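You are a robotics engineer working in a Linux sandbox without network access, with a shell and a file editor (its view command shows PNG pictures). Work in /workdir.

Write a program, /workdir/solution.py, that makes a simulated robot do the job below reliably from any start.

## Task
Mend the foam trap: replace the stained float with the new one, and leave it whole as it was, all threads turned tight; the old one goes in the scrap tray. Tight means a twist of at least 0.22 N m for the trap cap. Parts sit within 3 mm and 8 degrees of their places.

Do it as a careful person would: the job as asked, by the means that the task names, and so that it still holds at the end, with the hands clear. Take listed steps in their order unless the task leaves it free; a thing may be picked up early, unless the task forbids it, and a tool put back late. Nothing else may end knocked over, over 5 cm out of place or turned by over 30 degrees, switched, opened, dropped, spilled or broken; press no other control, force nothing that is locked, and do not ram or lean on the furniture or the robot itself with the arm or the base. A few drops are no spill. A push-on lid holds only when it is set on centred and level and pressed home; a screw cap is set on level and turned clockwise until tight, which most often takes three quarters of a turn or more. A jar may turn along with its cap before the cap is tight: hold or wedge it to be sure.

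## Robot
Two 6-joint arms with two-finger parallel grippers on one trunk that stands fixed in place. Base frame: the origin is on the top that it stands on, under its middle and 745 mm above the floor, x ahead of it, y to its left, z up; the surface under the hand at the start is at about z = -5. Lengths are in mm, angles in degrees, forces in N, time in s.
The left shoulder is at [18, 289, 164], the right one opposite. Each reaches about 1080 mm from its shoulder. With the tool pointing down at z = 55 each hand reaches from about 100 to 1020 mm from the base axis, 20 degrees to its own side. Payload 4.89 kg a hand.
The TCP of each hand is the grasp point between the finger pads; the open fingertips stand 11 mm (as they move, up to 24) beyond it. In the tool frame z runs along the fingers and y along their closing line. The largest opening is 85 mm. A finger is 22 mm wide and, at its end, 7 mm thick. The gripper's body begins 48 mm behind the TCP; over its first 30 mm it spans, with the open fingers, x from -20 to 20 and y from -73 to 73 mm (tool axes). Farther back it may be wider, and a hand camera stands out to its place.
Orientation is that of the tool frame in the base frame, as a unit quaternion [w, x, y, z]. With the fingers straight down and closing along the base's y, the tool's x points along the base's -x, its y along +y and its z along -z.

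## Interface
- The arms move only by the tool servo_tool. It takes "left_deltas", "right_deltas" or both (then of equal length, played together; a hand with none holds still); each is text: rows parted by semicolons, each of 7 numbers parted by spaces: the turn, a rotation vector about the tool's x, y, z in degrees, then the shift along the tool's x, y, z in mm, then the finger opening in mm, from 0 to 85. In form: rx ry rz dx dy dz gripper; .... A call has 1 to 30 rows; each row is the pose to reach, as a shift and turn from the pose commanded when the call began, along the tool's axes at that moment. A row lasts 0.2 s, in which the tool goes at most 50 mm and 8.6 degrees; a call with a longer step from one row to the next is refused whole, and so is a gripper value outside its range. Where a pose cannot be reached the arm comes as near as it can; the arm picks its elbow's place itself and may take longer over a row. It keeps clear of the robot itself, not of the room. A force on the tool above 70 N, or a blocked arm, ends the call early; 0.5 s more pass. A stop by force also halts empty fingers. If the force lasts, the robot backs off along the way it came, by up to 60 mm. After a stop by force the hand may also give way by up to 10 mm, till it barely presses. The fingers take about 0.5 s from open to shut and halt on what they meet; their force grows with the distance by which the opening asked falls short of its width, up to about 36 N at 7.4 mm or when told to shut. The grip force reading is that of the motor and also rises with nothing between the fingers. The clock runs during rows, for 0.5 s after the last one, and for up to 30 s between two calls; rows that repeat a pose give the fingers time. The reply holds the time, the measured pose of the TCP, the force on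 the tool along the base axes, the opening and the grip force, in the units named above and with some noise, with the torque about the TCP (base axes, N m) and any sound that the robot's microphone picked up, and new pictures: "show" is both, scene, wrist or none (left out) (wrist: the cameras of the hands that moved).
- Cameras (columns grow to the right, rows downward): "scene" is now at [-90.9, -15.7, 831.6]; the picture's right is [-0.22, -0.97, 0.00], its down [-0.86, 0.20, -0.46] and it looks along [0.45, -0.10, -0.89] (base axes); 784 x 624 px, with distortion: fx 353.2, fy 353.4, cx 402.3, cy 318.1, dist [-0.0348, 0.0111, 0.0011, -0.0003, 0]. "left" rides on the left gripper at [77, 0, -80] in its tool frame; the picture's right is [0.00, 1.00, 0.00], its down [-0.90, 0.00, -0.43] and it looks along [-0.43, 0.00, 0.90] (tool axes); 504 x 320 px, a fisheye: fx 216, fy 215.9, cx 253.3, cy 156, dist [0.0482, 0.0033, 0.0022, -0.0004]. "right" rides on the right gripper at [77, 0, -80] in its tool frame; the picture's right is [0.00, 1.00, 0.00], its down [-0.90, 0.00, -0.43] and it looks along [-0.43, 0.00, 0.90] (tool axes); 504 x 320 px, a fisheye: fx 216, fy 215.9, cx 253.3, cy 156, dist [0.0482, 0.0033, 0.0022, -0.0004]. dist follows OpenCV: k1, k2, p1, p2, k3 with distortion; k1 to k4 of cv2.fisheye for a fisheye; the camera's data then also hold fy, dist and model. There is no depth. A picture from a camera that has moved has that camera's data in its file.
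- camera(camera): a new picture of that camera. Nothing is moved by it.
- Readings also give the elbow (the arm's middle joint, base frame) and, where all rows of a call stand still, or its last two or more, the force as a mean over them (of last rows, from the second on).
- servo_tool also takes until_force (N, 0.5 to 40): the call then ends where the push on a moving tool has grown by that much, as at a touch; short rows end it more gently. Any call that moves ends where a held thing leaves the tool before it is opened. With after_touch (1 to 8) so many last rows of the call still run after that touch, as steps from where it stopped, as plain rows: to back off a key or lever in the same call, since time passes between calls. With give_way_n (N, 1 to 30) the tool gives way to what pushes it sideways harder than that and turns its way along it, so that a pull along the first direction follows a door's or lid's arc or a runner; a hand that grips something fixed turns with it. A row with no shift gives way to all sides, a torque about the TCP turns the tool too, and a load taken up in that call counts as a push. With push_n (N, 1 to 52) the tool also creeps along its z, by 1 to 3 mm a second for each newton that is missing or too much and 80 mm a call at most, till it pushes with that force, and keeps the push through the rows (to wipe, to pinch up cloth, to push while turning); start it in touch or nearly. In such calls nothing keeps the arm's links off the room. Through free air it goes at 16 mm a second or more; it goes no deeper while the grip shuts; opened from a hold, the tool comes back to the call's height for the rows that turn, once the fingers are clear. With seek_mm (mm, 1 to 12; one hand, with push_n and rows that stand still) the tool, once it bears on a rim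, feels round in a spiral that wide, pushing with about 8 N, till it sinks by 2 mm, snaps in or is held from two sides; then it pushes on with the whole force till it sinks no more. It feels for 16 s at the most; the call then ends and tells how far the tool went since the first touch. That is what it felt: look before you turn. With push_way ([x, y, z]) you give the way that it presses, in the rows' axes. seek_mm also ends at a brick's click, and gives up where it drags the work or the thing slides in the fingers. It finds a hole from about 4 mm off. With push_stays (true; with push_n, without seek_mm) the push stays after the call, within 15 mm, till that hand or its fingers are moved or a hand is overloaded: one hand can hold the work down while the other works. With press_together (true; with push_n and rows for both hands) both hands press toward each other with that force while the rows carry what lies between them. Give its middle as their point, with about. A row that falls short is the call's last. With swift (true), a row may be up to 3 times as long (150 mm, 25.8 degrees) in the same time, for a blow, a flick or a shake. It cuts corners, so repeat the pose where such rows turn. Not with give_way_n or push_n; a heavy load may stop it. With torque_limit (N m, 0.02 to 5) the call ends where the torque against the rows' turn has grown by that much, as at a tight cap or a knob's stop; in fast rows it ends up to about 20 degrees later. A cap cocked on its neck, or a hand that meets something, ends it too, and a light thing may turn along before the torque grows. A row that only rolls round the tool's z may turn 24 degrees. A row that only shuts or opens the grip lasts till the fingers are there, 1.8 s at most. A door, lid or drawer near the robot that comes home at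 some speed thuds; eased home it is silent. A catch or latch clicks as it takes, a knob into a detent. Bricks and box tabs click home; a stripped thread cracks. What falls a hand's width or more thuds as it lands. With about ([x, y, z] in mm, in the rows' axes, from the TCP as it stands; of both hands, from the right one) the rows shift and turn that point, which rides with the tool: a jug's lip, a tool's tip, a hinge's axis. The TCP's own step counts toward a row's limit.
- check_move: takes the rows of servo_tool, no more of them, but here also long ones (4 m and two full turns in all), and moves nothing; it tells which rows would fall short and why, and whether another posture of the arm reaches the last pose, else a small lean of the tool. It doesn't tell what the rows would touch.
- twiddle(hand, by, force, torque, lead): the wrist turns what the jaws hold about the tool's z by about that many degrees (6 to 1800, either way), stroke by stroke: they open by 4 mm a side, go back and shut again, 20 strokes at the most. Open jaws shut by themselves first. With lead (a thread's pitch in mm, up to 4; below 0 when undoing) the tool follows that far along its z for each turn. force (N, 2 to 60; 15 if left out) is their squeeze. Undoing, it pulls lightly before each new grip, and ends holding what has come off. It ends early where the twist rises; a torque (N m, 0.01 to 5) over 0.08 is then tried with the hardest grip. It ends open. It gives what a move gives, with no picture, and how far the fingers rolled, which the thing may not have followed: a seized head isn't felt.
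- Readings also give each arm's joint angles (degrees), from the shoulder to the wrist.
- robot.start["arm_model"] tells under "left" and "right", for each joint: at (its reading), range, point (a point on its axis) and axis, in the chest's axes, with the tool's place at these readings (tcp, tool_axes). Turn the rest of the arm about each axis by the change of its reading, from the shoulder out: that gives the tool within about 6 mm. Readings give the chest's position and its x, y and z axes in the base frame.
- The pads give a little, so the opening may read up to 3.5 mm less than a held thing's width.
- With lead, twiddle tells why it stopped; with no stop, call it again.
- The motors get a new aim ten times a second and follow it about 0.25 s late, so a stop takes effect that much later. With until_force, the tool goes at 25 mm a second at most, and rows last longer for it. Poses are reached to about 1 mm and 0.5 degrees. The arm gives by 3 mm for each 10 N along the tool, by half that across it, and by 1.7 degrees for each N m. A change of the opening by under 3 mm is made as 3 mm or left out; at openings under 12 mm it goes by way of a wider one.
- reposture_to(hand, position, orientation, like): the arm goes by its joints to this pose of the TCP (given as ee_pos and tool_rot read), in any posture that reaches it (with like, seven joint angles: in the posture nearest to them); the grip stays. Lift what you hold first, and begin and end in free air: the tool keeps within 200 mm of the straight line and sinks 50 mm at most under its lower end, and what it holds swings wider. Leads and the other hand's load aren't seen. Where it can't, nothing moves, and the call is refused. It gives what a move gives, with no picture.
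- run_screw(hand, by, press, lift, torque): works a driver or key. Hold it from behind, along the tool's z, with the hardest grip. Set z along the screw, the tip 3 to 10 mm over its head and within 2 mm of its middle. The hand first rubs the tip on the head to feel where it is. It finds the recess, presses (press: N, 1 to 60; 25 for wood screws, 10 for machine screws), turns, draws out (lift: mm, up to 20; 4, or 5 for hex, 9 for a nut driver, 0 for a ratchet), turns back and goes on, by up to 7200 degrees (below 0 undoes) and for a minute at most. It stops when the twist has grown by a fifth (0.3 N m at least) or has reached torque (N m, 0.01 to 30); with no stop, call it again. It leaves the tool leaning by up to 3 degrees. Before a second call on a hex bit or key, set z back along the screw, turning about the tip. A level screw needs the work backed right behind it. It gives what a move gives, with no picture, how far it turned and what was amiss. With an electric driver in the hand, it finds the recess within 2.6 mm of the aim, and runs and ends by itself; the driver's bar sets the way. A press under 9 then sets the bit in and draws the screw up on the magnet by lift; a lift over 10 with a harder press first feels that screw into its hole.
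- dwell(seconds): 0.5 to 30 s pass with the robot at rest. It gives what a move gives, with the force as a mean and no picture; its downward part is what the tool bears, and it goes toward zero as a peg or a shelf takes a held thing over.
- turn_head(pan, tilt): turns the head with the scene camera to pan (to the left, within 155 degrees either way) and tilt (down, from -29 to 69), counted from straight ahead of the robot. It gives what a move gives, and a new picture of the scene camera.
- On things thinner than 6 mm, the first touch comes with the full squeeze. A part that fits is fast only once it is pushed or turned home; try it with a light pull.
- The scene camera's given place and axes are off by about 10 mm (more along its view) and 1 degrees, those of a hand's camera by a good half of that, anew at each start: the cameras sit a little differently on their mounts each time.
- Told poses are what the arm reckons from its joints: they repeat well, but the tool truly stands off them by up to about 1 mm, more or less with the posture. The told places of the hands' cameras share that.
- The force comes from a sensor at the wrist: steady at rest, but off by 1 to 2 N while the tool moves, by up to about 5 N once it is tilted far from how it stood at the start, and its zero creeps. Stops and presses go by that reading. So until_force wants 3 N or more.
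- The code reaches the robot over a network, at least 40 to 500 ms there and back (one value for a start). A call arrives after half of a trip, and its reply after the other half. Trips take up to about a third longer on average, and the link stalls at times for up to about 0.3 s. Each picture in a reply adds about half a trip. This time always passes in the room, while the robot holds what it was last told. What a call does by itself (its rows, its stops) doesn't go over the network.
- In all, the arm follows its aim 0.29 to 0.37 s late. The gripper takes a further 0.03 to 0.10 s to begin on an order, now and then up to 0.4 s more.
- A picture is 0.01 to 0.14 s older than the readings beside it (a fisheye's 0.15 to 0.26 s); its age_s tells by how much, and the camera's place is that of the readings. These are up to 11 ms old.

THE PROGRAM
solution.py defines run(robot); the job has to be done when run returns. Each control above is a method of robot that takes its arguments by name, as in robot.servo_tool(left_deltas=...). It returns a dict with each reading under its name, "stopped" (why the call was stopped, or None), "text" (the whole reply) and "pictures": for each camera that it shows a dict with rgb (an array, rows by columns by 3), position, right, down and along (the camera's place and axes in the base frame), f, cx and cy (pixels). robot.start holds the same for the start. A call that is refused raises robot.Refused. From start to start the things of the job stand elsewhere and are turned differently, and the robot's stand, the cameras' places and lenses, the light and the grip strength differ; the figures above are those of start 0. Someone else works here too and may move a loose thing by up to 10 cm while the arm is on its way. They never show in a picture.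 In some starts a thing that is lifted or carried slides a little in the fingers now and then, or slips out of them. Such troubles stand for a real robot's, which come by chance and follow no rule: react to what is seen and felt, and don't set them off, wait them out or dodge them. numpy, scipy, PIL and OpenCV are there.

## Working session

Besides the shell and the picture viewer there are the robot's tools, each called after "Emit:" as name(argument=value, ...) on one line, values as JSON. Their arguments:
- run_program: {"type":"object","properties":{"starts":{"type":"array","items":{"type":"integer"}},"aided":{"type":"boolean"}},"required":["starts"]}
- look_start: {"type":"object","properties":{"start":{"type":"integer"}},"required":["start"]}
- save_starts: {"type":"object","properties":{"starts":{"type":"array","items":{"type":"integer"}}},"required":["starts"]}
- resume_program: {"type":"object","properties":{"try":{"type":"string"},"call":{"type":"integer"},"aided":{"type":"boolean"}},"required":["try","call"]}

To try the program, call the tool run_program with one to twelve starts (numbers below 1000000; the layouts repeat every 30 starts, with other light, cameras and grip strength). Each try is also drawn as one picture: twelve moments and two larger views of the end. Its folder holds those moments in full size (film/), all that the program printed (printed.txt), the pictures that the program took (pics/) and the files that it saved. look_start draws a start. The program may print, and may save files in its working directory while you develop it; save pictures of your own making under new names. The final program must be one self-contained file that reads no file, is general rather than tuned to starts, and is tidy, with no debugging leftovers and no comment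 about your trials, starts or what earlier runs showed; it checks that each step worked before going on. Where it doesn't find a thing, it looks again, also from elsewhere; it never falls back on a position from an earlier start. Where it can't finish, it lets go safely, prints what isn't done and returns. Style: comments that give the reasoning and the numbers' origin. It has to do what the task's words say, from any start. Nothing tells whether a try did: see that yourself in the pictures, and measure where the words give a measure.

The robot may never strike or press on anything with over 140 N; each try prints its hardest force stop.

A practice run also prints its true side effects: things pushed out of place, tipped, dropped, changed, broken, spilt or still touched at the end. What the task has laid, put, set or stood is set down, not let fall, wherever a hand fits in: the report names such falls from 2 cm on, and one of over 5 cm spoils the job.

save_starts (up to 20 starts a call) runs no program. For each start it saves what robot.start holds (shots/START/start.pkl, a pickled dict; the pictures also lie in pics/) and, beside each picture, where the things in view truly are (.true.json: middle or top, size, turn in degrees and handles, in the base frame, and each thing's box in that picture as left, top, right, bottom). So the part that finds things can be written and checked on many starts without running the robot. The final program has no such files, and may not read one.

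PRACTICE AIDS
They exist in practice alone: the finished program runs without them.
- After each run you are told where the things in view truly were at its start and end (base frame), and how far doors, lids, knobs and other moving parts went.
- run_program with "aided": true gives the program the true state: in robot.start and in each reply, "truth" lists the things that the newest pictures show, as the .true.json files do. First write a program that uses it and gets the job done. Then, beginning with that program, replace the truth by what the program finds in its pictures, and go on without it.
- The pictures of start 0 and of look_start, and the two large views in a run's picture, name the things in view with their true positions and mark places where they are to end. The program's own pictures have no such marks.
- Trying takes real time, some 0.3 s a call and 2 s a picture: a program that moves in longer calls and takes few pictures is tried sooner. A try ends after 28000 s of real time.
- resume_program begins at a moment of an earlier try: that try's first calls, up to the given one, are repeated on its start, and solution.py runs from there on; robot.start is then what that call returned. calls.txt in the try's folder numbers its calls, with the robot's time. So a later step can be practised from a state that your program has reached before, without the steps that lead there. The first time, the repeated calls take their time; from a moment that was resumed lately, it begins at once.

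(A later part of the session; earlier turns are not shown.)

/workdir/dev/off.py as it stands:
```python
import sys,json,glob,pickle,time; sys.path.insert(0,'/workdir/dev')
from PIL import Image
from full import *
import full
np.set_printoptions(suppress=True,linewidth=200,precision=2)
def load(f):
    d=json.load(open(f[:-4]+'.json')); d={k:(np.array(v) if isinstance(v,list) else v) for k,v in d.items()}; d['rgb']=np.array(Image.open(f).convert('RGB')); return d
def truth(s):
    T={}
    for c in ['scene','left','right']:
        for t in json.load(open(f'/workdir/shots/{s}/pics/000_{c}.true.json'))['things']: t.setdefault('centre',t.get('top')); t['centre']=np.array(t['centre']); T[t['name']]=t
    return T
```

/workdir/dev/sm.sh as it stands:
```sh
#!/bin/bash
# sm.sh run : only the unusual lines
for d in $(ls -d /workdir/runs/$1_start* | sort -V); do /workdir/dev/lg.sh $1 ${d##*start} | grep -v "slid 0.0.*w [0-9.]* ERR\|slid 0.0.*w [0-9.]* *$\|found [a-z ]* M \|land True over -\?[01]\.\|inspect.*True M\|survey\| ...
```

```bash
cd /workdir && sed -n 421,840p dev/p2.py; cat dev/tail.py
```

```text
    def clearance(self, pose, opening, but=()):
        """The least gap round the hand, and what it holds, at this pose."""
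        balls = self.balls(pose, opening)
        bulky = balls[balls[:, 3] > 10]     # all but these may come down to the table
        return min(self.gaps(balls, but).min(), (bulky[:, 2] - bulky[:, 3]).min() - self.table)

    def way_through(self, *poses):
        """Up, across and down, 12 mm clear of everything. A part is carried no higher than that takes."""
        start, pose = self.arm.aim, poses[-1]
        across = [start] + self.arm.between([at_height(point, start.tcp[2]) for point in poses], 24, 14.5)
        level = (min if self.held else max)(start.tcp[2], pose.tcp[2])
        # Someone may have put any loose thing in the way.
        tallest = max(part.height for part in self.parts if part is self.new or not (part.mounted or part is self.held))

        def lowest(point):
            balls = self.balls(at_height(point, 0.0), self.arm.width, SAG - 12)
            heights = max(level, self.table + tallest + 12 - (balls[:, 2] - balls[:, 3]).min()) + np.arange(0, 250, 8)
            enough = min(12.0, self.gaps(balls + [0, 0, heights[-1], 0]).min())     # no height clears the mast
            return next(z for z in heights if self.gaps(balls + [0, 0, z, 0]).min() >= enough)

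        # Rise a step early and sink a step late, and don't dip between two obstacles.
        z = maximum_filter1d([lowest(point) for point in across], 3)
        z = np.minimum(np.maximum.accumulate(z), np.maximum.accumulate(z[::-1])[::-1])
        return [*map(at_height, across, z), pose]

    def way_to(self, pose):
        """A way that the arm can go, or None: straight, or else round by the open space ahead of the mast."""
        ahead = [end._replace(tcp=np.maximum(end.tcp, [340, -np.inf, -np.inf])) for end in (self.arm.aim, pose)]
        ways = (self.way_through(*via, pose) for via in ([], ahead))
        return next((way for way in ways if self.arm.reaches(*way)), None)

    def go(self, way):
        if way is None:
            raise Trouble("the arm has no way to go")
        stopped = self.arm.move(*way, step=25.0 if self.held else 40.0)
        self.check_grip()
        if stopped:
            raise Trouble("the arm was stopped on its way: " + stopped)

    def choose(self, groups, opening, but=()):
        """Of these groups of poses (the earlier the better) one pose that is in reach and has room; or None."""
        ranked = []
        for order, poses in enumerate(groups):
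            for pose in poses:
                roll, room = abs(self.arm.roll(pose)), self.clearance(pose, opening, but)
                if roll < 165 and room > 1:
                    effort = 0.03 * roll + 0.02 * abs(pose.azimuth - self.arm.aim.azimuth)
                    ranked.append(((room < 6, order, effort - min(room, 15)), pose))
        ranked.sort(key=lambda entry: entry[0])
        return next((pose for _, pose in ranked if self.way_to(pose)), None)

    def grips(self, part):
        """The poses in which a part can be gripped where it is, in groups from best to worst."""
        axis = part.place.axes[:, 2]
        if part.stands():
            point, tilts = part.point(part.grip_height), part.tilts
            if part.mounted and part is self.cap:
                tilts = (0,)    # it has to be turned about its axis
            groups = [(AZIMUTHS, tilt) for tilt in tilts]
        else:
            # The pads go on its round sides. Tilting from -30 to 60 degrees, or back, then gives
            # it a quarter turn; from the grips between those it can only be taken to a better place.
            point, ahead, behind = part.middle(), AZIMUTHS, AZIMUTHS
            if abs(axis[2]) < 0.5:
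                ahead = azimuth_of(axis) + np.arange(-360, 541, 180 if part.symmetric else 360)
                behind = ahead + 180
            groups = [(ahead, -30), (behind, 58)] + [(np.union1d(ahead, behind), tilt) for tilt in (0, 30)]
        # A tilted finger's corner reaches lower, by a millimetre for each 10 degrees.
        return [[Pose(point + abs(tilt) / 10 * UP - GRIP_DEPTH * facing(azimuth, tilt)[:, 2], azimuth, tilt)
                 for azimuth in azimuths] for azimuths, tilt in groups]

    def resting(self, spot, azimuth):
        """The pose that rests the held part on a spot: upright, or as near as quarter turns and the hand allow."""
        axis = self.hold.axes[:, 2]
        tilt = np.degrees(np.arctan2(axis[0], -axis[2]))
        turns = (0, 180, -180, 90, -90) if self.held.symmetric else (0, 90, -90, 180, -180)
        tilt = next(tilt + by for by in turns if -36 < tilt + by < 64)
        axes = facing(azimuth, tilt)
        under = [*(axes @ self.held.middle(self.hold))[:2], (self.held.hull(self.hold) @ axes.T)[:, 2].min()]
        return Pose(spot - under, azimuth, tilt)

    def free_spots(self):
        """Places on the bare mat to stand a part, best first."""
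        spots = bench_grid(15, self.table).reshape(-1, 3)
        room = self.gaps(np.c_[spots, np.zeros(len(spots))])
        reach = apart(spots, self.arm.foot)
        routes = np.vstack([np.linspace(self.trap, end, 10) for end in (self.tray.foot, self.new.place.foot)])
        # Near the hand and off the floats' routes. Moved by 100 mm, the part should still be clear of the
        # mast and of the bench's back edge, and 280 mm from the arm's foot, as the upright hand needs.
        merit = (2 * np.minimum(room, 90) - 0.2 * apart(spots, self.arm.position)
                 + np.minimum(apart(spots[:, None], routes).min(1), 60)
                 + 0.4 * np.minimum(spots[:, 0], 220) + 0.25 * np.minimum(reach, 380))
        merit[(reach < 290) | (reach > 800) | (room < 45) | (apart(spots, self.trap) < 115)] = -np.inf
        for i in np.argsort(-merit)[:np.isfinite(merit).sum()]:
            if self.overview.share("mat", spots[i] + rings((15, 0), (30, 0), (45, 0))) > 0.9:
                yield spots[i]

    # ------------------------------------------------------ taking and carrying

    def pick(self, part):
        for _ in range(6):
            if self.reach_for(part) and self.close_on(part):
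                return
            part.mounted = False
            self.find(part)
        raise Trouble(f"the {part.name} could not be gripped")

    def reach_for(self, part):
        """Bring the open fingers round a part. False if it isn't where it was thought to be.

        One that stands loose is measured from above, and again between the fingers.
        """
        sure = self.is_seated(part) if part.mounted else part.stands()
        opening = min(2 * part.radius + (20 if sure else 30), 85.0)
        but = (part, "trap" if part.mounted else "tray" if self.is_in_tray(part) else None)
        grip = self.choose(self.grips(part), opening, but)
        if grip is None:
            raise Trouble(f"the hand can't get at the {part.name}")
        self.square = sure and (grip.tilt == 0 or isinstance(part, Float))
        offset = grip.tcp - part.place.foot
        hover = 35 + max(part.hull()[:, 2].max(), self.table + (ROD_TOP if part.mounted else self.tube.height))

        def aimed():
            return grip._replace(tcp=part.place.foot + offset)

        def is_there():
            return part.mounted or not sure or (
                part in self.note_loose_things(self.look()) and apart(aimed().tcp, grip.tcp) < 6
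                and self.clearance(aimed(), opening, but) > -1)

        self.arm.opening = max(opening, self.arm.opening)
        self.go(self.way_to(at_height(grip, hover)))
        if not is_there():
            return False
        self.arm.opening = opening
        self.arm.settle(at_height(aimed(), hover))
        if self.arm.feel(aimed().tcp[2], 6, step=5.0) or not is_there():
            return False
        self.arm.settle(aimed())
        return True

    def close_on(self, part):
        """Shut the fingers, and note how the part sits in them. False if they don't meet it."""
        opening = self.arm.opening
        self.arm.fingers(0.0)
        # The pads give, so the opening may read up to 3.5 mm less than the part's width.
        if not -4.5 < self.arm.width - 2 * part.radius < 2.5:
            self.arm.fingers(opening)
            return False
        # Shutting has drawn it to the middle between them.
        foot = (part.place.foot - self.arm.position) @ self.arm.axes * [1, 0, 1]
        self.held, self.hold = part, Place(foot, self.arm.axes.T @ part.place.axes)
        return True

    def carried(self):
        """The held part's place in the base frame."""
        return Place(self.arm.position + self.arm.axes @ self.hold.foot, self.arm.axes @ self.hold.axes)

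    def foot_height(self):
        return self.held.hull(self.carried())[:, 2].min() - self.table

    def feel_to(self, height, force, step=2.0):
        """Feel down (or up) until the held part's foot is this high above the table."""
        stopped = self.arm.feel(self.arm.aim.tcp[2] + height - self.foot_height(), force, step)
        self.check_grip()
        return stopped

    def lift(self):
        """Draw the held part straight up off the rod, or off the table."""
        part, floor = self.held, self.foot_height()
        if part.mounted:
            if part is self.cap:
                self.unscrew()
            self.draw_off()
            self.check_hold()
        else:
            self.feel_to(floor + SAG, 30, step=5.0)
            if self.check_hold() > 8 and self.set_down(floor):
                raise Retake("has slid too far in the fingers")

    def draw_off(self):
        # The tube may sit tight on its seal; 40 N is the most that a push fit takes.
        if all(self.feel_to(ROD_TOP + SAG, force, step=5.0) for force in (20, 40)):
            raise Trouble(f"the {self.held.name} is stuck")
        self.held.mounted = False

    def check_grip(self):
        part = self.held
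        if part and self.arm.width < 2 * part.radius - 8:
            part.place, part.mounted = upright([*part.middle(self.carried())[:2], self.table]), False
            self.held = None
            self.arm.fingers(85.0)      # they may have shut on the rod
            raise Retake("has slipped out of the fingers")

    def check_hold(self):
        """Look whether the held part has slid, and reckon with it if so. Gives how far."""
        part, start, view = self.held, self.carried(), self.look()
        # One picture tells no depth: the upright hand's shows a slide downward, the tilted one's a slide aside.
        ways, downs = np.eye(3)[:2], [0]
        if abs(self.arm.aim.tilt) < 10:
            ways, downs = np.array([UP, self.arm.axes[:, 1]]), range(-12, 30, 3)
        place, support = max((fit(view, part, start._replace(foot=start.foot - down * UP), ways) for down in downs),
                             key=lambda result: result[1])
        slide = (place.foot - start.foot) @ self.arm.axes * [1, 0, 1]
        if not self.square or support < 0.45 or np.linalg.norm(slide) < 1.5:    # the fit is good to about 1 mm
            slide = np.zeros(3)
        self.hold = self.hold._replace(foot=self.hold.foot + slide)
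        self.note_loose_things(view)
        return np.linalg.norm(slide)

    def release(self):
        part, place = self.held, self.carried()
        part.place, self.held = place, None
        if part.stands() or (part.symmetric and place.axes[2, 2] < -0.9):
            part.place = upright(part.middle() - part.height / 2 * UP)
        self.arm.fingers(2 * part.radius + 16)

    # ------------------------------------------------------------------ putting

    def hover_over(self, spot, above, but=()):
        """Bring the held part over a spot where it is to rest. False if the hand can't work there."""
        pose = self.choose([[self.resting(spot, azimuth) for azimuth in AZIMUTHS]], 2 * self.held.radius + 16, but)
        if pose:
            self.go(self.way_to(self.resting(spot + above * UP, pose.azimuth)))
        return pose is not None

    def land(self, height, force):
        """Lower the held part until it meets something. True if that is at this height."""
        slack = self.held.slack if self.square else SAG
        touched = self.feel_to(height - 15, force)
        if touched and self.foot_height() > height + slack:
            self.check_hold()   # it may have slid on the way down
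        return bool(touched) and self.foot_height() < height + slack

    def set_down(self, floor):
        """Let go of the held part once it is felt to rest on a floor this high. False if it isn't."""
        landed = self.land(floor, 4)
        if landed:
            self.release()
        return landed

    def lay_aside(self):
        tried = []
        for _ in range(12):
            spot = next((s for s in self.free_spots() if all(apart(s, other) > 40 for other in tried)), None)
            if spot is None:
                break
            tried.append(spot)
            if self.hover_over(spot, SAG + self.new.height):
                self.arm.settle(self.arm.aim)
                self.check_hold()
                room = self.clearance(self.resting(spot, self.arm.aim.azimuth), 2 * self.held.radius + 16)
                if room > 0 and self.set_down(0.0):
                    return
        raise Trouble(f"there is no free place for the {self.held.name}")

    def lay_in_tray(self):
        for _ in range(4):
            # Look from short of it; from right above, the fingers hide it.
            _, azimuth, tilt = self.arm.aim
            short = [Pose(self.tray.foot + 140 * UP - 95 * heading(azimuth + by), azimuth + by, tilt)
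                     for by in (0, 45, -45)]
            self.find_tray(chain(self.look_from(short), self.look_round()))
            floor = self.tray.foot + TRAY_FLOOR * UP
            # The float has 30 mm of play each way, the open fingers 15.
            spots = [floor] + [floor + 12 * heading(azimuth) for azimuth in (45, 135, 225, 315)]
            if not any(self.hover_over(spot, TRAY[2] + SAG, ("tray",)) for spot in spots):
                raise Trouble("the hand can't get at the tray")
            self.arm.settle(self.arm.aim)
            view = self.look()
            view.hide(self.held.hull(self.carried()))
            if view.share("red", floor + rings((42, 0))) > 0.8 and self.set_down(TRAY_FLOOR):
                return
        raise Trouble("the tray doesn't stay in its place")

    def mount(self):
        """Lower the held part down the rod onto its seat; where it stands on a rim instead, try round about."""
        part = self.held
        if not self.square:
            return self.lay_aside()     # to be taken again from there
        rest = part.seat + (TURNS * PITCH if part is self.cap else 0.0)
        if not self.hover_over(self.trap + rest * UP, ROD_TOP + SAG - rest, ("trap",)):
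            raise Trouble("the hand can't get at the trap")
        self.check_hold()
        for hop in HOPS:
            self.arm.settle(self.resting(self.trap + hop + self.foot_height() * UP, self.arm.aim.azimuth))
            if self.land(rest, 7):
                part.mounted = True
                if part is self.tube:
                    self.feel_to(rest - 8, 15, step=1.0)    # home on its seal
                if part is self.cap:
                    self.screw(max(self.arm.aim.azimuth - 90, self.arm.roll_limit(-1)), torque_limit=0.15)
                self.release()
                part.place = upright(self.trap + rest * UP)
                return None
            self.feel_to(self.foot_height() + 5, 30)
        self.draw_off()
        return self.lay_aside()

    # ------------------------------------------------------------------ threads

    def screw(self, azimuth, **how):
        """Turn the held cap, following its thread, until the hand is at this azimuth."""
        start, axis = self.arm.aim, self.cap.place.foot
        if self.cap.mounted and apart(self.carried().foot, self.trap) < 4:
            axis = self.trap
        by = azimuth - start.azimuth
        poses = [Pose(axis + turn(part * UP) @ (start.tcp - axis) + part / 360 * PITCH * UP, start.azimuth + part, 0.0)
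                 for part in np.linspace(0, by, int(abs(by) / 44) + 2)[1:]]
        stopped = self.arm.move(*poses, **how)
        self.check_grip()
        return stopped

    def regrip(self, azimuth):
        """Let go of the cap, which its thread holds, and take it again at this azimuth."""
        self.release()
        self.cap.place.foot[:2] = self.trap[:2]
        self.arm.settle(Pose(self.cap.point(self.cap.grip_height + GRIP_DEPTH), azimuth, 0.0))
        if not self.close_on(self.cap):
            self.cap.mounted = False
            raise Retake("is no longer between the fingers")

    def unscrew(self):
        """Turn the cap anticlockwise, stroke by stroke, until a light pull lifts it."""
        first, last = self.arm.roll_limit(-1), self.arm.roll_limit(1)
        for _ in range(12):
            self.screw(last)
            height = self.arm.aim.tcp[2]
            if not self.feel_to(self.foot_height() + 10, 7, step=1.5):
                return
            self.arm.move(at_height(self.arm.aim, height))
            self.regrip(first)
        raise Trouble("the cap doesn't come off")

    def tighten(self):
        """Turn the cap clockwise until it bears the twist asked for."""
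        self.pick(self.cap)
        first, last = self.arm.roll_limit(1), self.arm.roll_limit(-1)
        # A quarter turn was made on setting it on, and the last quarter goes slowly, as stops come late.
        loose = TURNS * 360 - 180.0
        for _ in range(10):
            zero, start = self.arm.twist, self.arm.aim.azimuth
            if loose > 0:
                # Running free, it takes 0.07 N m at most.
                stopped = self.screw(max(last, start - loose), torque_limit=0.15)
                loose = 0.0 if stopped else loose - (start - last)
            if self.turn_home(last, zero):
                self.release()
                return
            self.regrip(first)
        raise Trouble("the cap doesn't get tight")

    def turn_home(self, last, zero):
        """Turn slowly, as far as the azimuth `last`. True once the cap, at rest, bears more than is asked."""
        wanted = zero + TIGHT + 0.1     # the reading's noise is 0.03 N m
        for _ in range(20):
            if self.arm.aim.azimuth < last + 5:
                break
            # One call at a time, since each counts the twist from its own beginning.
            missing = max(wanted - max(self.arm.twist, zero), 0.1)
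            if self.screw(max(last, self.arm.aim.azimuth - 32), turn_step=1.5, torque_limit=missing):
                # A stop lets the arm spring back. Half a degree winds it up again by 0.3 N m at most.
                for _ in range(10):
                    self.screw(self.arm.aim.azimuth - 0.5)
                    if self.arm.twist > wanted:
                        return True
        return False

    def close_trap(self):
        for _ in range(3):
            self.bring(self.cap, self.mount, self.is_seated)
            try:
                self.tighten()
            except Retake as reason:
                print(f"The cap {reason}.")
                self.find(self.cap)
                continue
            # A cap that has cocked gets tight too, but above its seat.
            self.inspect(self.cap)
            if self.cap.place.foot[2] - self.table < CAP_SEAT + 2.5:
                return
        raise Trouble("the cap doesn't come down on the tube")

    # ---------------------------------------------------------------------- end

    def withdraw(self):
        """Set down whatever is still held, and take the hand up and clear."""
        if self.held and not self.held.mounted:
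            try:
                self.lay_aside()
            except Trouble:
                self.feel_to(-15, 5)
        if self.held:
            self.release()
        self.arm.move(at_height(self.arm.aim, max(self.arm.aim.tcp[2], self.table + 300)))


def run(robot):
    job = Job(robot)
    steps = job.steps()
    for number, (_, step) in enumerate(steps):
        try:
            step()
        except (Trouble, Retake, robot.Refused) as reason:
            print(f"Stopped: {reason}. Not done: " + "; ".join(name for name, _ in steps[number:]) + ".")
            break
    else:
        print("The trap is whole and tight with the new float in it; the stained one is in the tray.")
    try:
        job.withdraw()
    except (Retake, robot.Refused) as reason:
        print(f"The hand could not be taken clear: {reason}")


# ======== practice-only logging and watchdog ========
import time as _time, pickle as _pickle
np.set_printoptions(suppress=True, precision=1, linewidth=200)
_run = run
_print = print; _LINES = []
def print(*a): _LINES.append(" ".join(str(x) for x in a))
_N = {"cap": "trap cap", "tube": "sight tube"}
class _Spy:
    def __init__(s, r): s._r = r; s.start = r.start; s.Refused = r.Refused; s.n = 0; s.truth = {}; s.t0 = _time.time(); s.clock = 0; s.npic = 0
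    def __getattr__(s, name):
        def f(**k):
            s.n += 1
            if s.n > 1500 or s.clock > 1800: raise SystemError("watchdog")
            r = getattr(s._r, name)(**k)
            s.clock = r.get("clock", s.clock)
            if name == "camera": s.truth = {t["name"]: t for t in r.get("truth") or [] if "centre" in t}; s.npic += 1
            odd = {a: b for a, b in r.items() if not a.startswith(("left", "right", "chest", "head", "every", "stopped")) and a not in ("text", "truth", "pictures", "clock", "stopped", "taken")}
            if name != "check_move" and (r["stopped"] and "as much as was asked" not in r["stopped"] or odd):
                print(f"   [{s.n} {s.clock:.0f}s] {name}", (r["stopped"] or "").replace("the force on the tool changed by as much as was asked", "TOUCH").split("; the commanded")[0], r.get("left_ee_pos"), r.get("left_ft_force"), "w", r.get("left_gripper_width"), odd or "")
            return r
        return f
_LOOKS = []
def _wrap(name, after):
    old = getattr(Job, name)
    def new(self, *a, **k):
        out = old(self, *a, **k); after(self, out, *a); return out
    setattr(Job, name, new)
def _true(j, part):
    return j.robot.truth.get(_N.get(part.name, part.name))
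def _tag(j): return f"[{j.robot.n} {j.robot.clock:.0f}s pic{j.robot.npic - 1}]"
def _hold(j, out, *a):
    if not j.held: return print(_tag(j), "no hold")
    p = j.held; t = _true(j, p); c = j.carried()
    print(_tag(j), "hold", p.name, "slid %.1f" % out, "az", np.array(j.arm.aim[1:]), "mid_t", p.middle(j.hold), "h %.1f" % j.foot_height(), "w", j.arm.width, "" if j.square else "UNSQUARE",
          *(("ERR", p.middle(c) - t["centre"], "tt", t["tilt"]) if t else ()))
def _found(what):
    def f(j, out, p, *a):
        t = _true(j, p)
        print(_tag(j), what, p.name, "" if out is None else out, "M" if p.mounted else "", p.middle() - [0, 0, j.table], "" if p.stands() else p.place.axes[:, 2], *(("ERR", p.middle() - t["centre"], "tt", t["tilt"]) if t else ()))
    return f
def _look(j, view, *a):
    _LOOKS.append(dict(pic={k: v for k, v in view.picture.items()}, mount=j.mount_error, leaflet=j.leaflet and tuple(j.leaflet), table=j.table, trap=j.trap, pos=j.arm.position, axes=j.arm.axes, width=j.arm.width,
                       held=j.held and j.held.name, hold=j.hold and tuple(j.hold), truth=j.robot.truth, call=j.robot.n, mounted=[p.name for p in j.parts if p.mounted], tray=j.tray and tuple(j.tray)))
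_wrap("look", _look); _wrap("check_hold", _hold); _wrap("find", _found("found")); _wrap("inspect", _found("inspect")); _wrap("examine", _found("examine"))
_wrap("survey", lambda j, o: print(_tag(j), "survey trap", j.trap, "mount", j.mount_error, "tray", j.tray.foot, "new", j.new.place.foot, "leaflet", j.leaflet and j.leaflet.foot, *(("ERR", j.cap.middle() - _true(j, j.cap)["centre"]) if _true(j, j.cap) else ())))
_wrap("land", lambda j, o, h, *a: print(_tag(j), "land", o, "over %.1f" % (j.foot_height() - h)))
_wrap("reach_for", lambda j, o, p: o or print(_tag(j), "reach failed", p.name))
_wrap("close_on", lambda j, o, p: o or print(_tag(j), "close failed", p.name))
_wrap("turn_home", lambda j, o, *a: o and print(_tag(j), "TIGHT az %.1f twist %.2f" % (j.arm.aim.azimuth, j.arm.twist)))
_wrap("screw", lambda j, o, *a: o and print(_tag(j), "screw az %.1f twist %.2f" % (j.arm.aim.azimuth, j.arm.twist)))
def run(robot):
    try: _run(_Spy(robot))
    finally: _pickle.dump(_LOOKS, open("looks.pkl", "wb")); _print(*[l for l in _LINES if l[:1] not in " ["], sep="\n"); open("log.txt", "w").write("\n".join(_LINES) + "\n")
```

Emit:
run_program(starts=[26,28,29,30,31,32,33,34,35,36,37,38], aided=true)

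```text
start 26: the program ran to its end; ended at 584 s after 297 calls; force stops 0; side effects: none; picture: runs/021_start26/film.png
truly, at the start (base frame, mm): new float middle [128.0, 70.0, 7.0], turned -21.0 degrees; sight tube middle [211.0, -16.0, 76.0], turned -87.0 degrees; trap cap middle [211.0, -16.0, 130.0], turned -87.0 degrees; stained float middle [211.0, -16.0, 56.0], turned -87.0 degrees; scrap tray top [129.0, -158.0, -5.0], turned -110.0 degrees; leaflet middle [456.0, 22.0, 123.0], turned -88.0 degrees; beer line spares box middle [644.0, -465.0, 36.0], turned -80.0 degrees
truly, at the end (base frame, mm): new float middle [211.0, -17.0, 56.0], turned -21.0 degrees; sight tube middle [211.0, -16.0, 76.0], turned -87.0 degrees; trap cap middle [211.0, -16.0, 130.0], turned 164.0 degrees; stained float middle [126.0, -153.0, 11.0], turned -87.0 degrees; scrap tray top [129.0, -158.0, -5.0], turned -110.0 degrees; leaflet middle [456.0, 22.0, 123.0], turned -88.0 degrees; scrap tray middle [129.0, -158.0, 2.0], turned -110.0 degrees
The trap is whole and tight with the new float in it; the stained one is in the tray.

start 28: the program ran to its end; ended at 598 s after 311 calls; force stops 0; side effects: none; picture: runs/021_start28/film.png
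truly, at the start (base frame, mm): new float middle [263.0, 253.0, 16.0], turned 26.0 degrees; sight tube middle [275.0, 133.0, 84.0], turned -90.0 degrees; trap cap middle [275.0, 133.0, 139.0], turned -90.0 degrees; stained float middle [275.0, 133.0, 65.0], turned -90.0 degrees; scrap tray top [271.0, -23.0, 3.0], turned -98.0 degrees; leaflet middle [620.0, 73.0, 132.0], turned -95.0 degrees; scrap tray middle [271.0, -23.0, 10.0], turned -98.0 degrees; beer line spares box middle [682.0, -340.0, 44.0], turned -83.0 degrees
truly, at the end (base frame, mm): new float middle [274.0, 132.0, 65.0], turned 21.0 degrees; sight tube middle [275.0, 133.0, 84.0], turned -86.0 degrees; trap cap middle [275.0, 133.0, 139.0], turned 143.0 degrees; stained float middle [270.0, -24.0, 20.0], turned -90.0 degrees; scrap tray top [271.0, -23.0, 3.0], turned -98.0 degrees; scrap tray middle [271.0, -23.0, 10.0], turned -98.0 degrees; leaflet middle [620.0, 73.0, 132.0], turned -95.0 degrees
The tube has slipped out of the fingers.
The cap has slipped out of the fingers.
The trap is whole and tight with the new float in it; the stained one is in the tray.

start 29: the program ran to its end; ended at 522 s after 289 calls; force stops 0; side effects: none; picture: runs/021_start29/film.png
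truly, at the start (base frame, mm): new float middle [323.0, 116.0, 13.0], turned 101.0 degrees; sight tube middle [281.0, -10.0, 82.0], turned -91.0 degrees; trap cap middle [281.0, -10.0, 136.0], turned -91.0 degrees; stained float middle [281.0, -10.0, 62.0], turned -91.0 degrees; scrap tray top [261.0, -168.0, 1.0], turned -110.0 degrees; leaflet middle [622.0, -29.0, 129.0], turned -90.0 degrees; beer line spares box middle [680.0, -490.0, 42.0], turned -84.0 degrees
truly, at the end (base frame, mm): new float middle [282.0, -10.0, 62.0], turned 101.0 degrees; sight tube middle [281.0, -10.0, 82.0], turned -94.0 degrees; trap cap middle [281.0, -10.0, 136.0], turned 145.0 degrees; stained float middle [260.0, -165.0, 17.0], turned -91.0 degrees; scrap tray top [261.0, -168.0, 1.0], turned -110.0 degrees; scrap tray middle [261.0, -168.0, 8.0], turned -110.0 degrees; leaflet middle [622.0, -29.0, 129.0], turned -90.0 degrees
The trap is whole and tight with the new float in it; the stained one is in the tray.

start 30: the program ran to its end; ended at 539 s after 279 calls; force stops 0; side effects: none; picture: runs/021_start30/film.png
truly, at the start (base frame, mm): new float middle [195.0, 242.0, 12.0], turned -46.0 degrees; sight tube middle [184.0, -26.0, 81.0], turned -83.0 degrees; trap cap middle [184.0, -26.0, 135.0], turned -83.0 degrees; stained float middle [184.0, -26.0, 61.0], turned -83.0 degrees; scrap tray top [99.0, -216.0, 0.0], turned -98.0 degrees; leaflet middle [538.0, -47.0, 128.0], turned -82.0 degrees; beer line spares box middle [645.0, -446.0, 41.0], turned -76.0 degrees
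truly, at the end (base frame, mm): new float middle [184.0, -26.0, 61.0], turned -46.0 degrees; sight tube middle [185.0, -26.0, 81.0], turned -84.0 degrees; trap cap middle [184.0, -26.0, 135.0], turned 154.0 degrees; stained float middle [96.0, -217.0, 16.0], turned -68.0 degrees; scrap tray top [99.0, -216.0, 0.0], turned -98.0 degrees; scrap tray middle [99.0, -216.0, 7.0], turned -98.0 degrees; leaflet middle [538.0, -47.0, 128.0], turned -82.0 degrees
The trap is whole and tight with the new float in it; the stained one is in the tray.

start 31: the program ran to its end; ended at 374 s after 266 calls; force stops 0; side effects: none; picture: runs/021_start31/film.png
truly, at the start (base frame, mm): new float middle [104.0, 90.0, 8.0], turned 140.0 degrees; sight tube middle [234.0, 43.0, 76.0], turned -96.0 degrees; trap cap middle [234.0, 43.0, 131.0], turned -96.0 degrees; stained float middle [234.0, 43.0, 57.0], turned -96.0 degrees; scrap tray top [228.0, -123.0, -5.0], turned -97.0 degrees; leaflet middle [480.0, 101.0, 124.0], turned -103.0 degrees
truly, at the end (base frame, mm): new float middle [255.0, -288.0, 8.0], turned -149.0 degrees; sight tube middle [375.0, -199.0, 36.0], turned -96.0 degrees; trap cap middle [269.0, 191.0, 6.0], turned 174.0 degrees; stained float middle [226.0, -122.0, 12.0], turned -107.0 degrees; scrap tray top [228.0, -123.0, -5.0], turned -97.0 degrees; scrap tray middle [228.0, -123.0, 2.0], turned -97.0 degrees; beer line spares box middle [596.0, -464.0, 36.0], turned -89.0 degrees
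The new float has slipped out of the fingers.
Stopped: the new float is nowhere in sight. Not done: putting the new float on the rod; putting the tube back; screwing the cap on tight.

start 32: the program ran to its end; ended at 628 s after 298 calls; force stops 0; side effects: none; picture: runs/021_start32/film.png
truly, at the start (base frame, mm): new float middle [315.0, 117.0, 7.0], turned -174.0 degrees; sight tube middle [175.0, 91.0, 75.0], turned -87.0 degrees; trap cap middle [175.0, 91.0, 130.0], turned -87.0 degrees; stained float middle [175.0, 91.0, 56.0], turned -87.0 degrees; scrap tray top [118.0, -142.0, -6.0], turned -63.0 degrees; leaflet middle [494.0, 184.0, 123.0], turned -82.0 degrees
truly, at the end (base frame, mm): new float middle [175.0, 91.0, 56.0], turned -174.0 degrees; sight tube middle [175.0, 91.0, 75.0], turned -86.0 degrees; trap cap middle [175.0, 91.0, 130.0], turned 164.0 degrees; stained float middle [114.0, -138.0, 11.0], turned -87.0 degrees; scrap tray top [118.0, -142.0, -6.0], turned -63.0 degrees; scrap tray middle [118.0, -142.0, 1.0], turned -63.0 degrees; leaflet middle [494.0, 184.0, 123.0], turned -82.0 degrees
The trap is whole and tight with the new float in it; the stained one is in the tray.

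start 33: the program ran to its end; ended at 540 s after 278 calls; force stops 0; side effects: none; picture: runs/021_start33/film.png
truly, at the start (base frame, mm): new float middle [355.0, 5.0, 13.0], turned -48.0 degrees; sight tube middle [258.0, -25.0, 81.0], turned -92.0 degrees; trap cap middle [258.0, -25.0, 136.0], turned -92.0 degrees; stained float middle [258.0, -25.0, 62.0], turned -92.0 degrees; scrap tray top [272.0, -210.0, 0.0], turned -127.0 degrees; leaflet middle [553.0, -16.0, 129.0], turned -106.0 degrees; beer line spares box middle [650.0, -510.0, 41.0], turned -85.0 degrees
truly, at the end (base frame, mm): new float middle [258.0, -25.0, 62.0], turned -47.0 degrees; sight tube middle [258.0, -25.0, 81.0], turned -107.0 degrees; trap cap middle [258.0, -25.0, 136.0], turned 156.0 degrees; stained float middle [274.0, -213.0, 17.0], turned -76.0 degrees; scrap tray top [272.0, -210.0, 0.0], turned -127.0 degrees; scrap tray middle [272.0, -210.0, 7.0], turned -127.0 degrees; leaflet middle [553.0, -16.0, 129.0], turned -106.0 degrees
The trap is whole and tight with the new float in it; the stained one is in the tray.

start 34: the program ran to its end; ended at 628 s after 284 calls; force stops 0; side effects: none; picture: runs/021_start34/film.png
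truly, at the start (base frame, mm): new float middle [320.0, 106.0, 15.0], turned 71.0 degrees; sight tube middle [220.0, 92.0, 84.0], turned -88.0 degrees; trap cap middle [220.0, 92.0, 138.0], turned -88.0 degrees; stained float middle [220.0, 92.0, 64.0], turned -88.0 degrees; scrap tray top [281.0, -117.0, 3.0], turned -63.0 degrees; leaflet middle [488.0, -26.0, 131.0], turned -91.0 degrees; scrap tray middle [281.0, -117.0, 10.0], turned -63.0 degrees
truly, at the end (base frame, mm): new float middle [220.0, 93.0, 64.0], turned 71.0 degrees; sight tube middle [221.0, 92.0, 84.0], turned -87.0 degrees; trap cap middle [220.0, 92.0, 138.0], turned 161.0 degrees; stained float middle [280.0, -116.0, 19.0], turned -133.0 degrees; scrap tray top [281.0, -117.0, 3.0], turned -63.0 degrees; leaflet middle [488.0, -26.0, 131.0], turned -91.0 degrees; scrap tray middle [281.0, -117.0, 10.0], turned -63.0 degrees
The trap is whole and tight with the new float in it; the stained one is in the tray.

start 35: the program ran to its end; ended at 576 s after 302 calls; force stops 0; side effects: none; picture: runs/021_start35/film.png
truly, at the start (base frame, mm): new float middle [194.0, 23.0, 8.0], turned -8.0 degrees; sight tube middle [296.0, 20.0, 77.0], turned -92.0 degrees; trap cap middle [296.0, 20.0, 131.0], turned -92.0 degrees; stained float middle [296.0, 20.0, 57.0], turned -92.0 degrees; scrap tray top [282.0, -250.0, -4.0], turned -82.0 degrees; leaflet middle [613.0, -93.0, 124.0], turned -89.0 degrees
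truly, at the end (base frame, mm): new float middle [295.0, 21.0, 57.0], turned -8.0 degrees; sight tube middle [295.0, 20.0, 77.0], turned -106.0 degrees; trap cap middle [296.0, 20.0, 131.0], turned -170.0 degrees; stained float middle [280.0, -249.0, 12.0], turned -92.0 degrees; scrap tray top [282.0, -250.0, -4.0], turned -82.0 degrees; leaflet middle [613.0, -93.0, 124.0], turned -89.0 degrees; scrap tray middle [282.0, -250.0, 3.0], turned -82.0 degrees
The trap is whole and tight with the new float in it; the stained one is in the tray.

start 36: the program ran to its end; ended at 394 s after 245 calls; force stops 0; side effects: none; picture: runs/021_start36/film.png
truly, at the start (base frame, mm): new float middle [288.0, 117.0, 14.0], turned 90.0 degrees; sight tube middle [198.0, 0.0, 83.0], turned -92.0 degrees; trap cap middle [198.0, 0.0, 137.0], turned -92.0 degrees; stained float middle [198.0, 0.0, 63.0], turned -92.0 degrees; scrap tray top [131.0, -174.0, 2.0], turned -80.0 degrees; leaflet middle [526.0, 9.0, 130.0], turned -106.0 degrees
truly, at the end (base frame, mm): new float middle [197.0, 0.0, 63.0], turned 75.0 degrees; sight tube middle [315.0, 25.0, 43.0], turned -95.0 degrees; trap cap middle [270.0, -110.0, 12.0], turned 169.0 degrees; stained float middle [131.0, -173.0, 18.0], turned -91.0 degrees; scrap tray top [131.0, -174.0, 2.0], turned -80.0 degrees; leaflet middle [526.0, 9.0, 130.0], turned -106.0 degrees; scrap tray middle [131.0, -174.0, 9.0], turned -80.0 degrees
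Stopped: the tube could not be gripped. Not done: putting the tube back; screwing the cap on tight.

start 37: the program ran to its end; ended at 572 s after 299 calls; force stops 0; side effects: none; picture: runs/021_start37/film.png
truly, at the start (base frame, mm): new float middle [368.0, 185.0, 10.0], turned 122.0 degrees; sight tube middle [211.0, 94.0, 79.0], turned -86.0 degrees; trap cap middle [211.0, 94.0, 133.0], turned -86.0 degrees; stained float middle [211.0, 94.0, 59.0], turned -86.0 degrees; scrap tray top [273.0, -123.0, -2.0], turned -78.0 degrees; leaflet middle [513.0, 187.0, 126.0], turned -84.0 degrees; beer line spares box middle [654.0, -344.0, 39.0], turned -79.0 degrees; scrap tray middle [273.0, -123.0, 5.0], turned -78.0 degrees
truly, at the end (base frame, mm): new float middle [211.0, 94.0, 59.0], turned 122.0 degrees; sight tube middle [212.0, 94.0, 79.0], turned -81.0 degrees; trap cap middle [211.0, 94.0, 133.0], turned -168.0 degrees; stained float middle [269.0, -122.0, 14.0], turned -86.0 degrees; scrap tray top [273.0, -123.0, -2.0], turned -78.0 degrees; scrap tray middle [273.0, -123.0, 5.0], turned -78.0 degrees; leaflet middle [513.0, 187.0, 126.0], turned -84.0 degrees
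The tube has slid too far in the fingers.
The trap is whole and tight with the new float in it; the stained one is in the tray.

start 38: the program ran to its end; ended at 641 s after 305 calls; force stops 0; side effects: none; picture: runs/021_start38/film.png
truly, at the start (base frame, mm): new float middle [109.0, -91.0, 13.0], turned -93.0 degrees; sight tube middle [262.0, 42.0, 82.0], turned -92.0 degrees; trap cap middle [262.0, 42.0, 136.0], turned -92.0 degrees; stained float middle [262.0, 42.0, 62.0], turned -92.0 degrees; scrap tray top [364.0, -100.0, 1.0], turned -99.0 degrees; beer line spares box middle [657.0, -441.0, 42.0], turned -85.0 degrees; leaflet middle [597.0, 82.0, 129.0], turned -80.0 degrees
truly, at the end (base frame, mm): new float middle [262.0, 42.0, 62.0], turned -77.0 degrees; sight tube middle [262.0, 42.0, 82.0], turned -98.0 degrees; trap cap middle [262.0, 42.0, 136.0], turned 161.0 degrees; stained float middle [362.0, -98.0, 17.0], turned -92.0 degrees; scrap tray top [364.0, -100.0, 1.0], turned -99.0 degrees; scrap tray middle [364.0, -100.0, 8.0], turned -99.0 degrees; leaflet middle [597.0, 82.0, 129.0], turned -80.0 degrees
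The trap is whole and tight with the new float in it; the stained one is in the tray.
```

```bash
cd /workdir && cat dev/lg.sh dev/off2.py; dev/lg.sh 021 31 36 | tail -70; dev/sm.sh 021 | grep -v "screw az" | head -70
```

```text
#!/bin/bash
# lg.sh run start...
r=$1; shift
for s in "$@"; do echo "=== $r $s"; sed -e 's/servo_tool stopped in row //; s/ (left hand)//; s/az\/tilt //; s/truetilt/tt/; s/array//g; s/  */ /g' /workdir/runs/${r}_start$s/log.txt | awk '/^ seen/{s=$0;next}{print $0 s; s=""}' | cut -c1-230; done
exec(open('/workdir/dev/off.py').read())
class FakeArm(Arm):
    def __init__(s,L): s.position,s.axes,s.width=L['pos'],L['axes'],L['width']
def looks(run): return pickle.load(open(f'/workdir/runs/{run}/looks.pkl','rb'))
def view_of(L,mount=None):
    v=View(L['pic'],L['mount'] if mount is None else mount,L['leaflet'] and Place(*L['leaflet']))
    for h in FakeArm(L).finger_hulls(): v.hide(h)
    return v
NAMES={"cap":"trap cap","tube":"sight tube"}
def mk(n): return Cap('cap') if n=='cap' else Tube('tube') if n=='tube' else Float(n,n[0]=='s')
def sheet(ims,cols,out='/tmp/z.png'):
    h=max(i.shape[0] for i in ims); w=max(i.shape[1] for i in ims)
    W=np.zeros((h*((len(ims)+cols-1)//cols),w*cols,3),np.uint8)
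    for k,i in enumerate(ims): W[h*(k//cols):h*(k//cols)+i.shape[0],w*(k%cols):w*(k%cols)+i.shape[1]]=i
    Image.fromarray(W).save(out)
def crop(v,c,half=50,z=4,pts=(),label='',mask=False):
    im=np.array(v.picture['rgb'],np.uint8)
    if mask: im=(im*(0.5+0.5*v.open[...,None])).astype(np.uint8)
    M=np.array([[z,0,z*(half-c[0])],[0,z,z*(half-c[1])]],float)
    im=cv2.warpAffine(im,M,(int(2*half*z),int(2*half*z)),flags=cv2.INTER_CUBIC)
    for p,col in pts:
        for q in np.reshape(p,(-1,2)): cv2.circle(im,tuple(int(a) for a in np.round(z*(q-c+half))),1,col,-1)
    cv2.putText(im,label,(3,12),0,0.45,(255,255,0),1)
    return im
=== 021 31
[33 44s pic9] survey trap [233.2 42.2 -8.2] mount [ 2.6 0.8 -11.5 -0.3 -0.2 -0.6] tray [ 227.9 -126.1 -8.2] new [103.8 88.3 -8.2] leaflet [384. 123. -8.2] ERR [-0.8 -0.8 0.3]
[80 159s pic10] hold cap slid 0.0 az [293.7 0. ] mid_t [ 0.2 -0. 13.9] h 167.7 w 53.2 ERR [-0.3 -1.1 1.1] tt 0
[86 167s pic11] hold cap slid 0.0 az [165. 0.1] mid_t [ 0.2 -0. 13.9] h 60.8 w 53.2 ERR [-0.4 -1. 0.3] tt 0
[88 175s pic11] land True over -0.3
[92 178s pic12] found cap [268.8 189.9 14.5] ERR [-0.2 -1.1 0.3] tt 0
[103 197s pic13] hold tube slid 0.0 az [135. 0.] mid_t [-0.1 -0. 31.2] h 167.2 w 52.0 ERR [-0.9 -0.6 0. ] tt 0
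[108 203s pic14] hold tube slid 0.0 az [135. -0.1] mid_t [-0.1 -0. 31.2] h 60.9 w 52.0 ERR [-0.2 -1.3 0.7] tt 0
[110 211s pic14] land True over 0.0
[114 214s pic15] found tube [ 374.3 -200.1 45. ] ERR [-0.7 -1.1 0.8] tt 0
[127 237s pic16] hold stained float slid 0.0 az [135. 40.] mid_t [-3.4 -0. 13.8] h 167.2 w 33.2 ERR [-0.9 -1. 0.5] tt 0
[139 254s pic18] land True over 0.7
[143 259s pic19] found stained float [ 224.9 -122.8 20. ] ERR [-1.1 -0.8 -0.2] tt 0
[151 273s pic21] reach failed new float
[154 277s pic22] found new float [ 59.3 150.5 16.5] ERR [-1.7 -0.5 0.3] tt 0
[166 292s pic25] hold new float slid 0.0 az [195. 40.] mid_t [-4.1 -0.1 14.5] h 27.8 w 33.5 ERR [-0.5 -1. 0.1] tt 0
 [169 296s] 13: the held thing left the tool [194.3, 71.7, 177.0] [-0.1, 1.3, -1.0] w 0.0 {'heard': 'thud'}
The new float has slipped out of the fingers.
[186 314s pic29] inspect new float False [188.2 71.2 16.5] ERR [60.2 10.2 0.3] tt 90
[198 328s pic33] examine new float True [126. 59.8 17. ] [0.9 0.4 0. ] ERR [-2. -1.2 0.8] tt 90
[198 328s pic33] found new float [126. 59.8 17. ] [0.9 0.4 0. ] ERR [-2. -1.2 0.8] tt 90
[207 344s pic34] hold new float slid 0.0 az [ 23.4 -30. ] mid_t [ 1.4 -0. 12.4] h 28.3 w 32.8 UNSQUARE ERR [-1. -1.3 1.1] tt 90
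 [221 355s] servo_tool [265.7, -293.4, 75.6] [0.3, 2.2, -1.4] w 32.8 {'the left forearm leant on something, up to 18 N': ''}
 [222 356s] servo_tool [265.8, -293.3, 75.5] [0.2, 2.2, -1.4] w 32.8 {'the left forearm leant on something, up to 13 N': ''}
 [223 357s] servo_tool [265.8, -293.3, 75.5] [0.2, 2.3, -1.4] w 32.8 {'the left forearm leant on something, up to 13 N': ''}
 [224 358s] servo_tool [265.3, -293.1, 75.4] [0.1, 2.0, -1.5] w 32.8 {'the left forearm leant on something, up to 19 N': ''}
 [225 359s] servo_tool [266.6, -292.3, 72.1] [0.4, 1.9, -1.4] w 32.8 {'the left forearm leant on something, up to 19 N': ''}
[226 359s pic35] hold new float slid 0.0 az [165. 60.] mid_t [ 1.4 -0. 12.4] h 58.7 w 32.8 UNSQUARE ERR [ 0.5 -1.3 -0.8] tt 179
[228 367s pic35] land True over -0.6
Stopped: the new float is nowhere in sight. Not done: putting the new float on the rod; putting the tube back; screwing the cap on tight.
=== 021 36
[30 43s pic8] survey trap [197.7 -0. -1.3] mount [-2.4 -4.4 8.5 -0.8 0.9 0.3] tray [ 130.2 -175. -1.3] new [287.8 117.1 -1.3] leaflet [426. 39. -1.3] ERR [-0.3 -0. 1.2]
[77 158s pic9] hold cap slid 0.0 az [286. 0.] mid_t [ 0.4 -0. 13.1] h 167.2 w 53.9 ERR [-0. 0. 1.5] tt 0
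[82 165s pic10] hold cap slid 0.0 az [150. 0.1] mid_t [ 0.4 -0. 13.1] h 60.6 w 52.8 ERR [ 0. -0.9 0.9] tt 0
[84 174s pic10] land True over 0.2
[88 178s pic11] found cap [ 269. -110. 14.5] ERR [-1. -0. 1.2] tt 0
[102 200s pic12] hold tube slid 0.0 az [135. 0.] mid_t [ 0. 0.3 31.9] h 166.5 w 52.4 ERR [-0.7 0.6 1.2] tt 0
[107 204s pic13] hold tube slid 0.0 az [135. 0.] mid_t [ 0. 0.3 31.9] h 61.6 w 51.9 ERR [ 0.3 -0.6 0.3] tt 0
[109 213s pic13] land True over 0.1
[113 217s pic14] found tube [314.1 24.8 45. ] ERR [-0.9 -0.2 0.7] tt 0
[123 237s pic15] hold stained float slid 0.0 az [135. 40.] mid_t [-3.4 -0. 14.2] h 167.1 w 32.8 ERR [-0.5 0.4 1.3] tt 0
[133 253s pic17] land True over 0.6
[140 262s pic19] found stained float [ 129.3 -174.7 16.5] ERR [-1.7 -1.7 -2.8] tt 0
[158 290s pic22] hold new float slid 0.0 az [195. 40.] mid_t [-3.4 -0.1 13.6] h 27.6 w 32.8 ERR [-0.2 -0.3 1. ] tt 0
[162 295s pic23] hold new float slid 0.0 az [180. 40.] mid_t [-3.4 -0.1 13.6] h 167.3 w 32.8 ERR [ 0.1 -0.2 0.6] tt 0
[169 314s pic23] land True over -0.0
[176 324s pic25] inspect new float True M [197.7 -0. 65.2] ERR [ 0.7 -0. 0.9] tt 0
[176 324s pic25] found new float M [197.7 -0. 65.2] ERR [ 0.7 -0. 0.9] tt 0
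[186 336s pic27] reach failed tube
[189 338s pic28] found tube [314.1 25. 45. ] ERR [-0.9 0. 0.7] tt 0
[196 345s pic30] reach failed tube
[199 348s pic31] found tube [314.4 24.7 45. ] ERR [-0.6 -0.3 0.7] tt 0
[208 357s pic33] reach failed tube
[211 360s pic34] found tube [314.4 24.8 45. ] ERR [-0.6 -0.2 0.7] tt 0
[218 367s pic36] reach failed tube
[221 369s pic37] found tube [314.2 25. 45. ] ERR [-0.8 -0. 0.7] tt 0
[228 376s pic39] reach failed tube
[231 378s pic40] found tube [313.9 25. 45. ] ERR [-1.1 -0. 0.7] tt 0
[241 389s pic42] reach failed tube
[244 391s pic43] found tube [314.5 24.8 45. ] ERR [-0.5 -0.2 0.7] tt 0
Stopped: the tube could not be gripped. Not done: putting the tube back; screwing the cap on tight.
=== 021 26
[289 573s pic37] TIGHT az 86.9 twist 0.45
=== 021 28
 [105 214s] 9: the held thing left the tool [275.0, 132.9, 158.0] [-0.5, 0.5, -0.2] w 5.6 
The tube has slipped out of the fingers.
[133 261s pic17] found tube [404.9 249.5 45. ] ERR [-0.1 -0.5 0.9] tt 0
 [234 432s] 4: the held thing left the tool [379.2, 130.4, 103.0] [0.1, -0.3, -0.5] w 0.0 
The cap has slipped out of the fingers.
[238 436s pic37] found cap [416.6 149.3 14.5] ERR [-0.4 -0.7 0.4] tt 0
[303 587s pic43] TIGHT az 115.9 twist 0.43
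=== 021 29
[281 513s pic37] TIGHT az 98.4 twist 0.45
=== 021 30
[271 528s pic36] TIGHT az 83.9 twist 0.33
=== 021 31
[151 273s pic21] reach failed new float
[154 277s pic22] found new float [ 59.3 150.5 16.5] ERR [-1.7 -0.5 0.3] tt 0
 [169 296s] 13: the held thing left the tool [194.3, 71.7, 177.0] [-0.1, 1.3, -1.0] w 0.0 {'heard': 'thud'}
The new float has slipped out of the fingers.
[186 314s pic29] inspect new float False [188.2 71.2 16.5] ERR [60.2 10.2 0.3] tt 90
[198 328s pic33] examine new float True [126. 59.8 17. ] [0.9 0.4 0. ] ERR [-2. -1.2 0.8] tt 90
[198 328s pic33] found new float [126. 59.8 17. ] [0.9 0.4 0. ] ERR [-2. -1.2 0.8] tt 90
[207 344s pic34] hold new float slid 0.0 az [ 23.4 -30. ] mid_t [ 1.4 -0. 12.4] h 28.3 w 32.8 UNSQUARE ERR [-1. -1.3 1.1] tt 90
 [221 355s] servo_tool [265.7, -293.4, 75.6] [0.3, 2.2, -1.4] w 32.8 {'the left forearm leant on something, up to 18 N': ''}
 [222 356s] servo_tool [265.8, -293.3, 75.5] [0.2, 2.2, -1.4] w 32.8 {'the left forearm leant on something, up to 13 N': ''}
 [223 357s] servo_tool [265.8, -293.3, 75.5] [0.2, 2.3, -1.4] w 32.8 {'the left forearm leant on something, up to 13 N': ''}
 [224 358s] servo_tool [265.3, -293.1, 75.4] [0.1, 2.0, -1.5] w 32.8 {'the left forearm leant on something, up to 19 N': ''}
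 [225 359s] servo_tool [266.6, -292.3, 72.1] [0.4, 1.9, -1.4] w 32.8 {'the left forearm leant on something, up to 19 N': ''}
[226 359s pic35] hold new float slid 0.0 az [165. 60.] mid_t [ 1.4 -0. 12.4] h 58.7 w 32.8 UNSQUARE ERR [ 0.5 -1.3 -0.8] tt 179
Stopped: the new float is nowhere in sight. Not done: putting the new float on the rod; putting the tube back; screwing the cap on tight.
=== 021 32
[290 616s pic36] TIGHT az 89.0 twist 0.33
=== 021 33
[270 530s pic38] TIGHT az 100.9 twist 0.33
=== 021 34
[276 616s pic37] TIGHT az 115.4 twist 0.37
=== 021 35
[158 296s pic21] reach failed new float
[161 301s pic22] found new float [169.8 100.3 16.5] ERR [-0.2 0.3 0.2] tt 0
[294 565s pic40] TIGHT az 99.4 twist 0.43
=== 021 36
[186 336s pic27] reach failed tube
[189 338s pic28] found tube [314.1 25. 45. ] ERR [-0.9 0. 0.7] tt 0
[196 345s pic30] reach failed tube
[199 348s pic31] found tube [314.4 24.7 45. ] ERR [-0.6 -0.3 0.7] tt 0
[208 357s pic33] reach failed tube
[211 360s pic34] found tube [314.4 24.8 45. ] ERR [-0.6 -0.2 0.7] tt 0
[218 367s pic36] reach failed tube
[221 369s pic37] found tube [314.2 25. 45. ] ERR [-0.8 -0. 0.7] tt 0
[228 376s pic39] reach failed tube
[231 378s pic40] found tube [313.9 25. 45. ] ERR [-1.1 -0. 0.7] tt 0
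[241 389s pic42] reach failed tube
[244 391s pic43] found tube [314.5 24.8 45. ] ERR [-0.5 -0.2 0.7] tt 0
Stopped: the tube could not be gripped. Not done: putting the tube back; screwing the cap on tight.
=== 021 37
[79 169s pic11] hold cap slid 3.7 az [165. -0.1] mid_t [ 0. 0. 16.4] h 56.7 w 52.1 ERR [-1.2 0.7 -0.4] tt 1
[85 182s pic12] found cap [329.4 25.3 14.5] ERR [-1.6 0.3 -0.2] tt 0
[186 347s pic28] hold tube slid 14.7 az [165. 0.] mid_t [ 0.5 0. 45.4] h 13.6 w 51.5 ERR [ 0.3 -0.6 -2.1] tt 0
The tube has slid too far in the fingers.
[191 354s pic29] found tube [268.2 220.7 45. ] ERR [-0.8 0.7 -0.7] tt 0
[291 561s pic41] TIGHT az 99.0 twist 0.42
=== 021 38
[78 179s pic10] hold cap slid 5.3 az [296.7 0. ] mid_t [-0.3 0.1 18.1] h 161.9 w 52.0 ERR [-0.5 0.3 0.5] tt 0
[92 206s pic12] found cap [360. 144.8 14.5] ERR [ 0. -0.2 0.5] tt 0
[297 628s pic37] TIGHT az 83.8 twist 0.41
```

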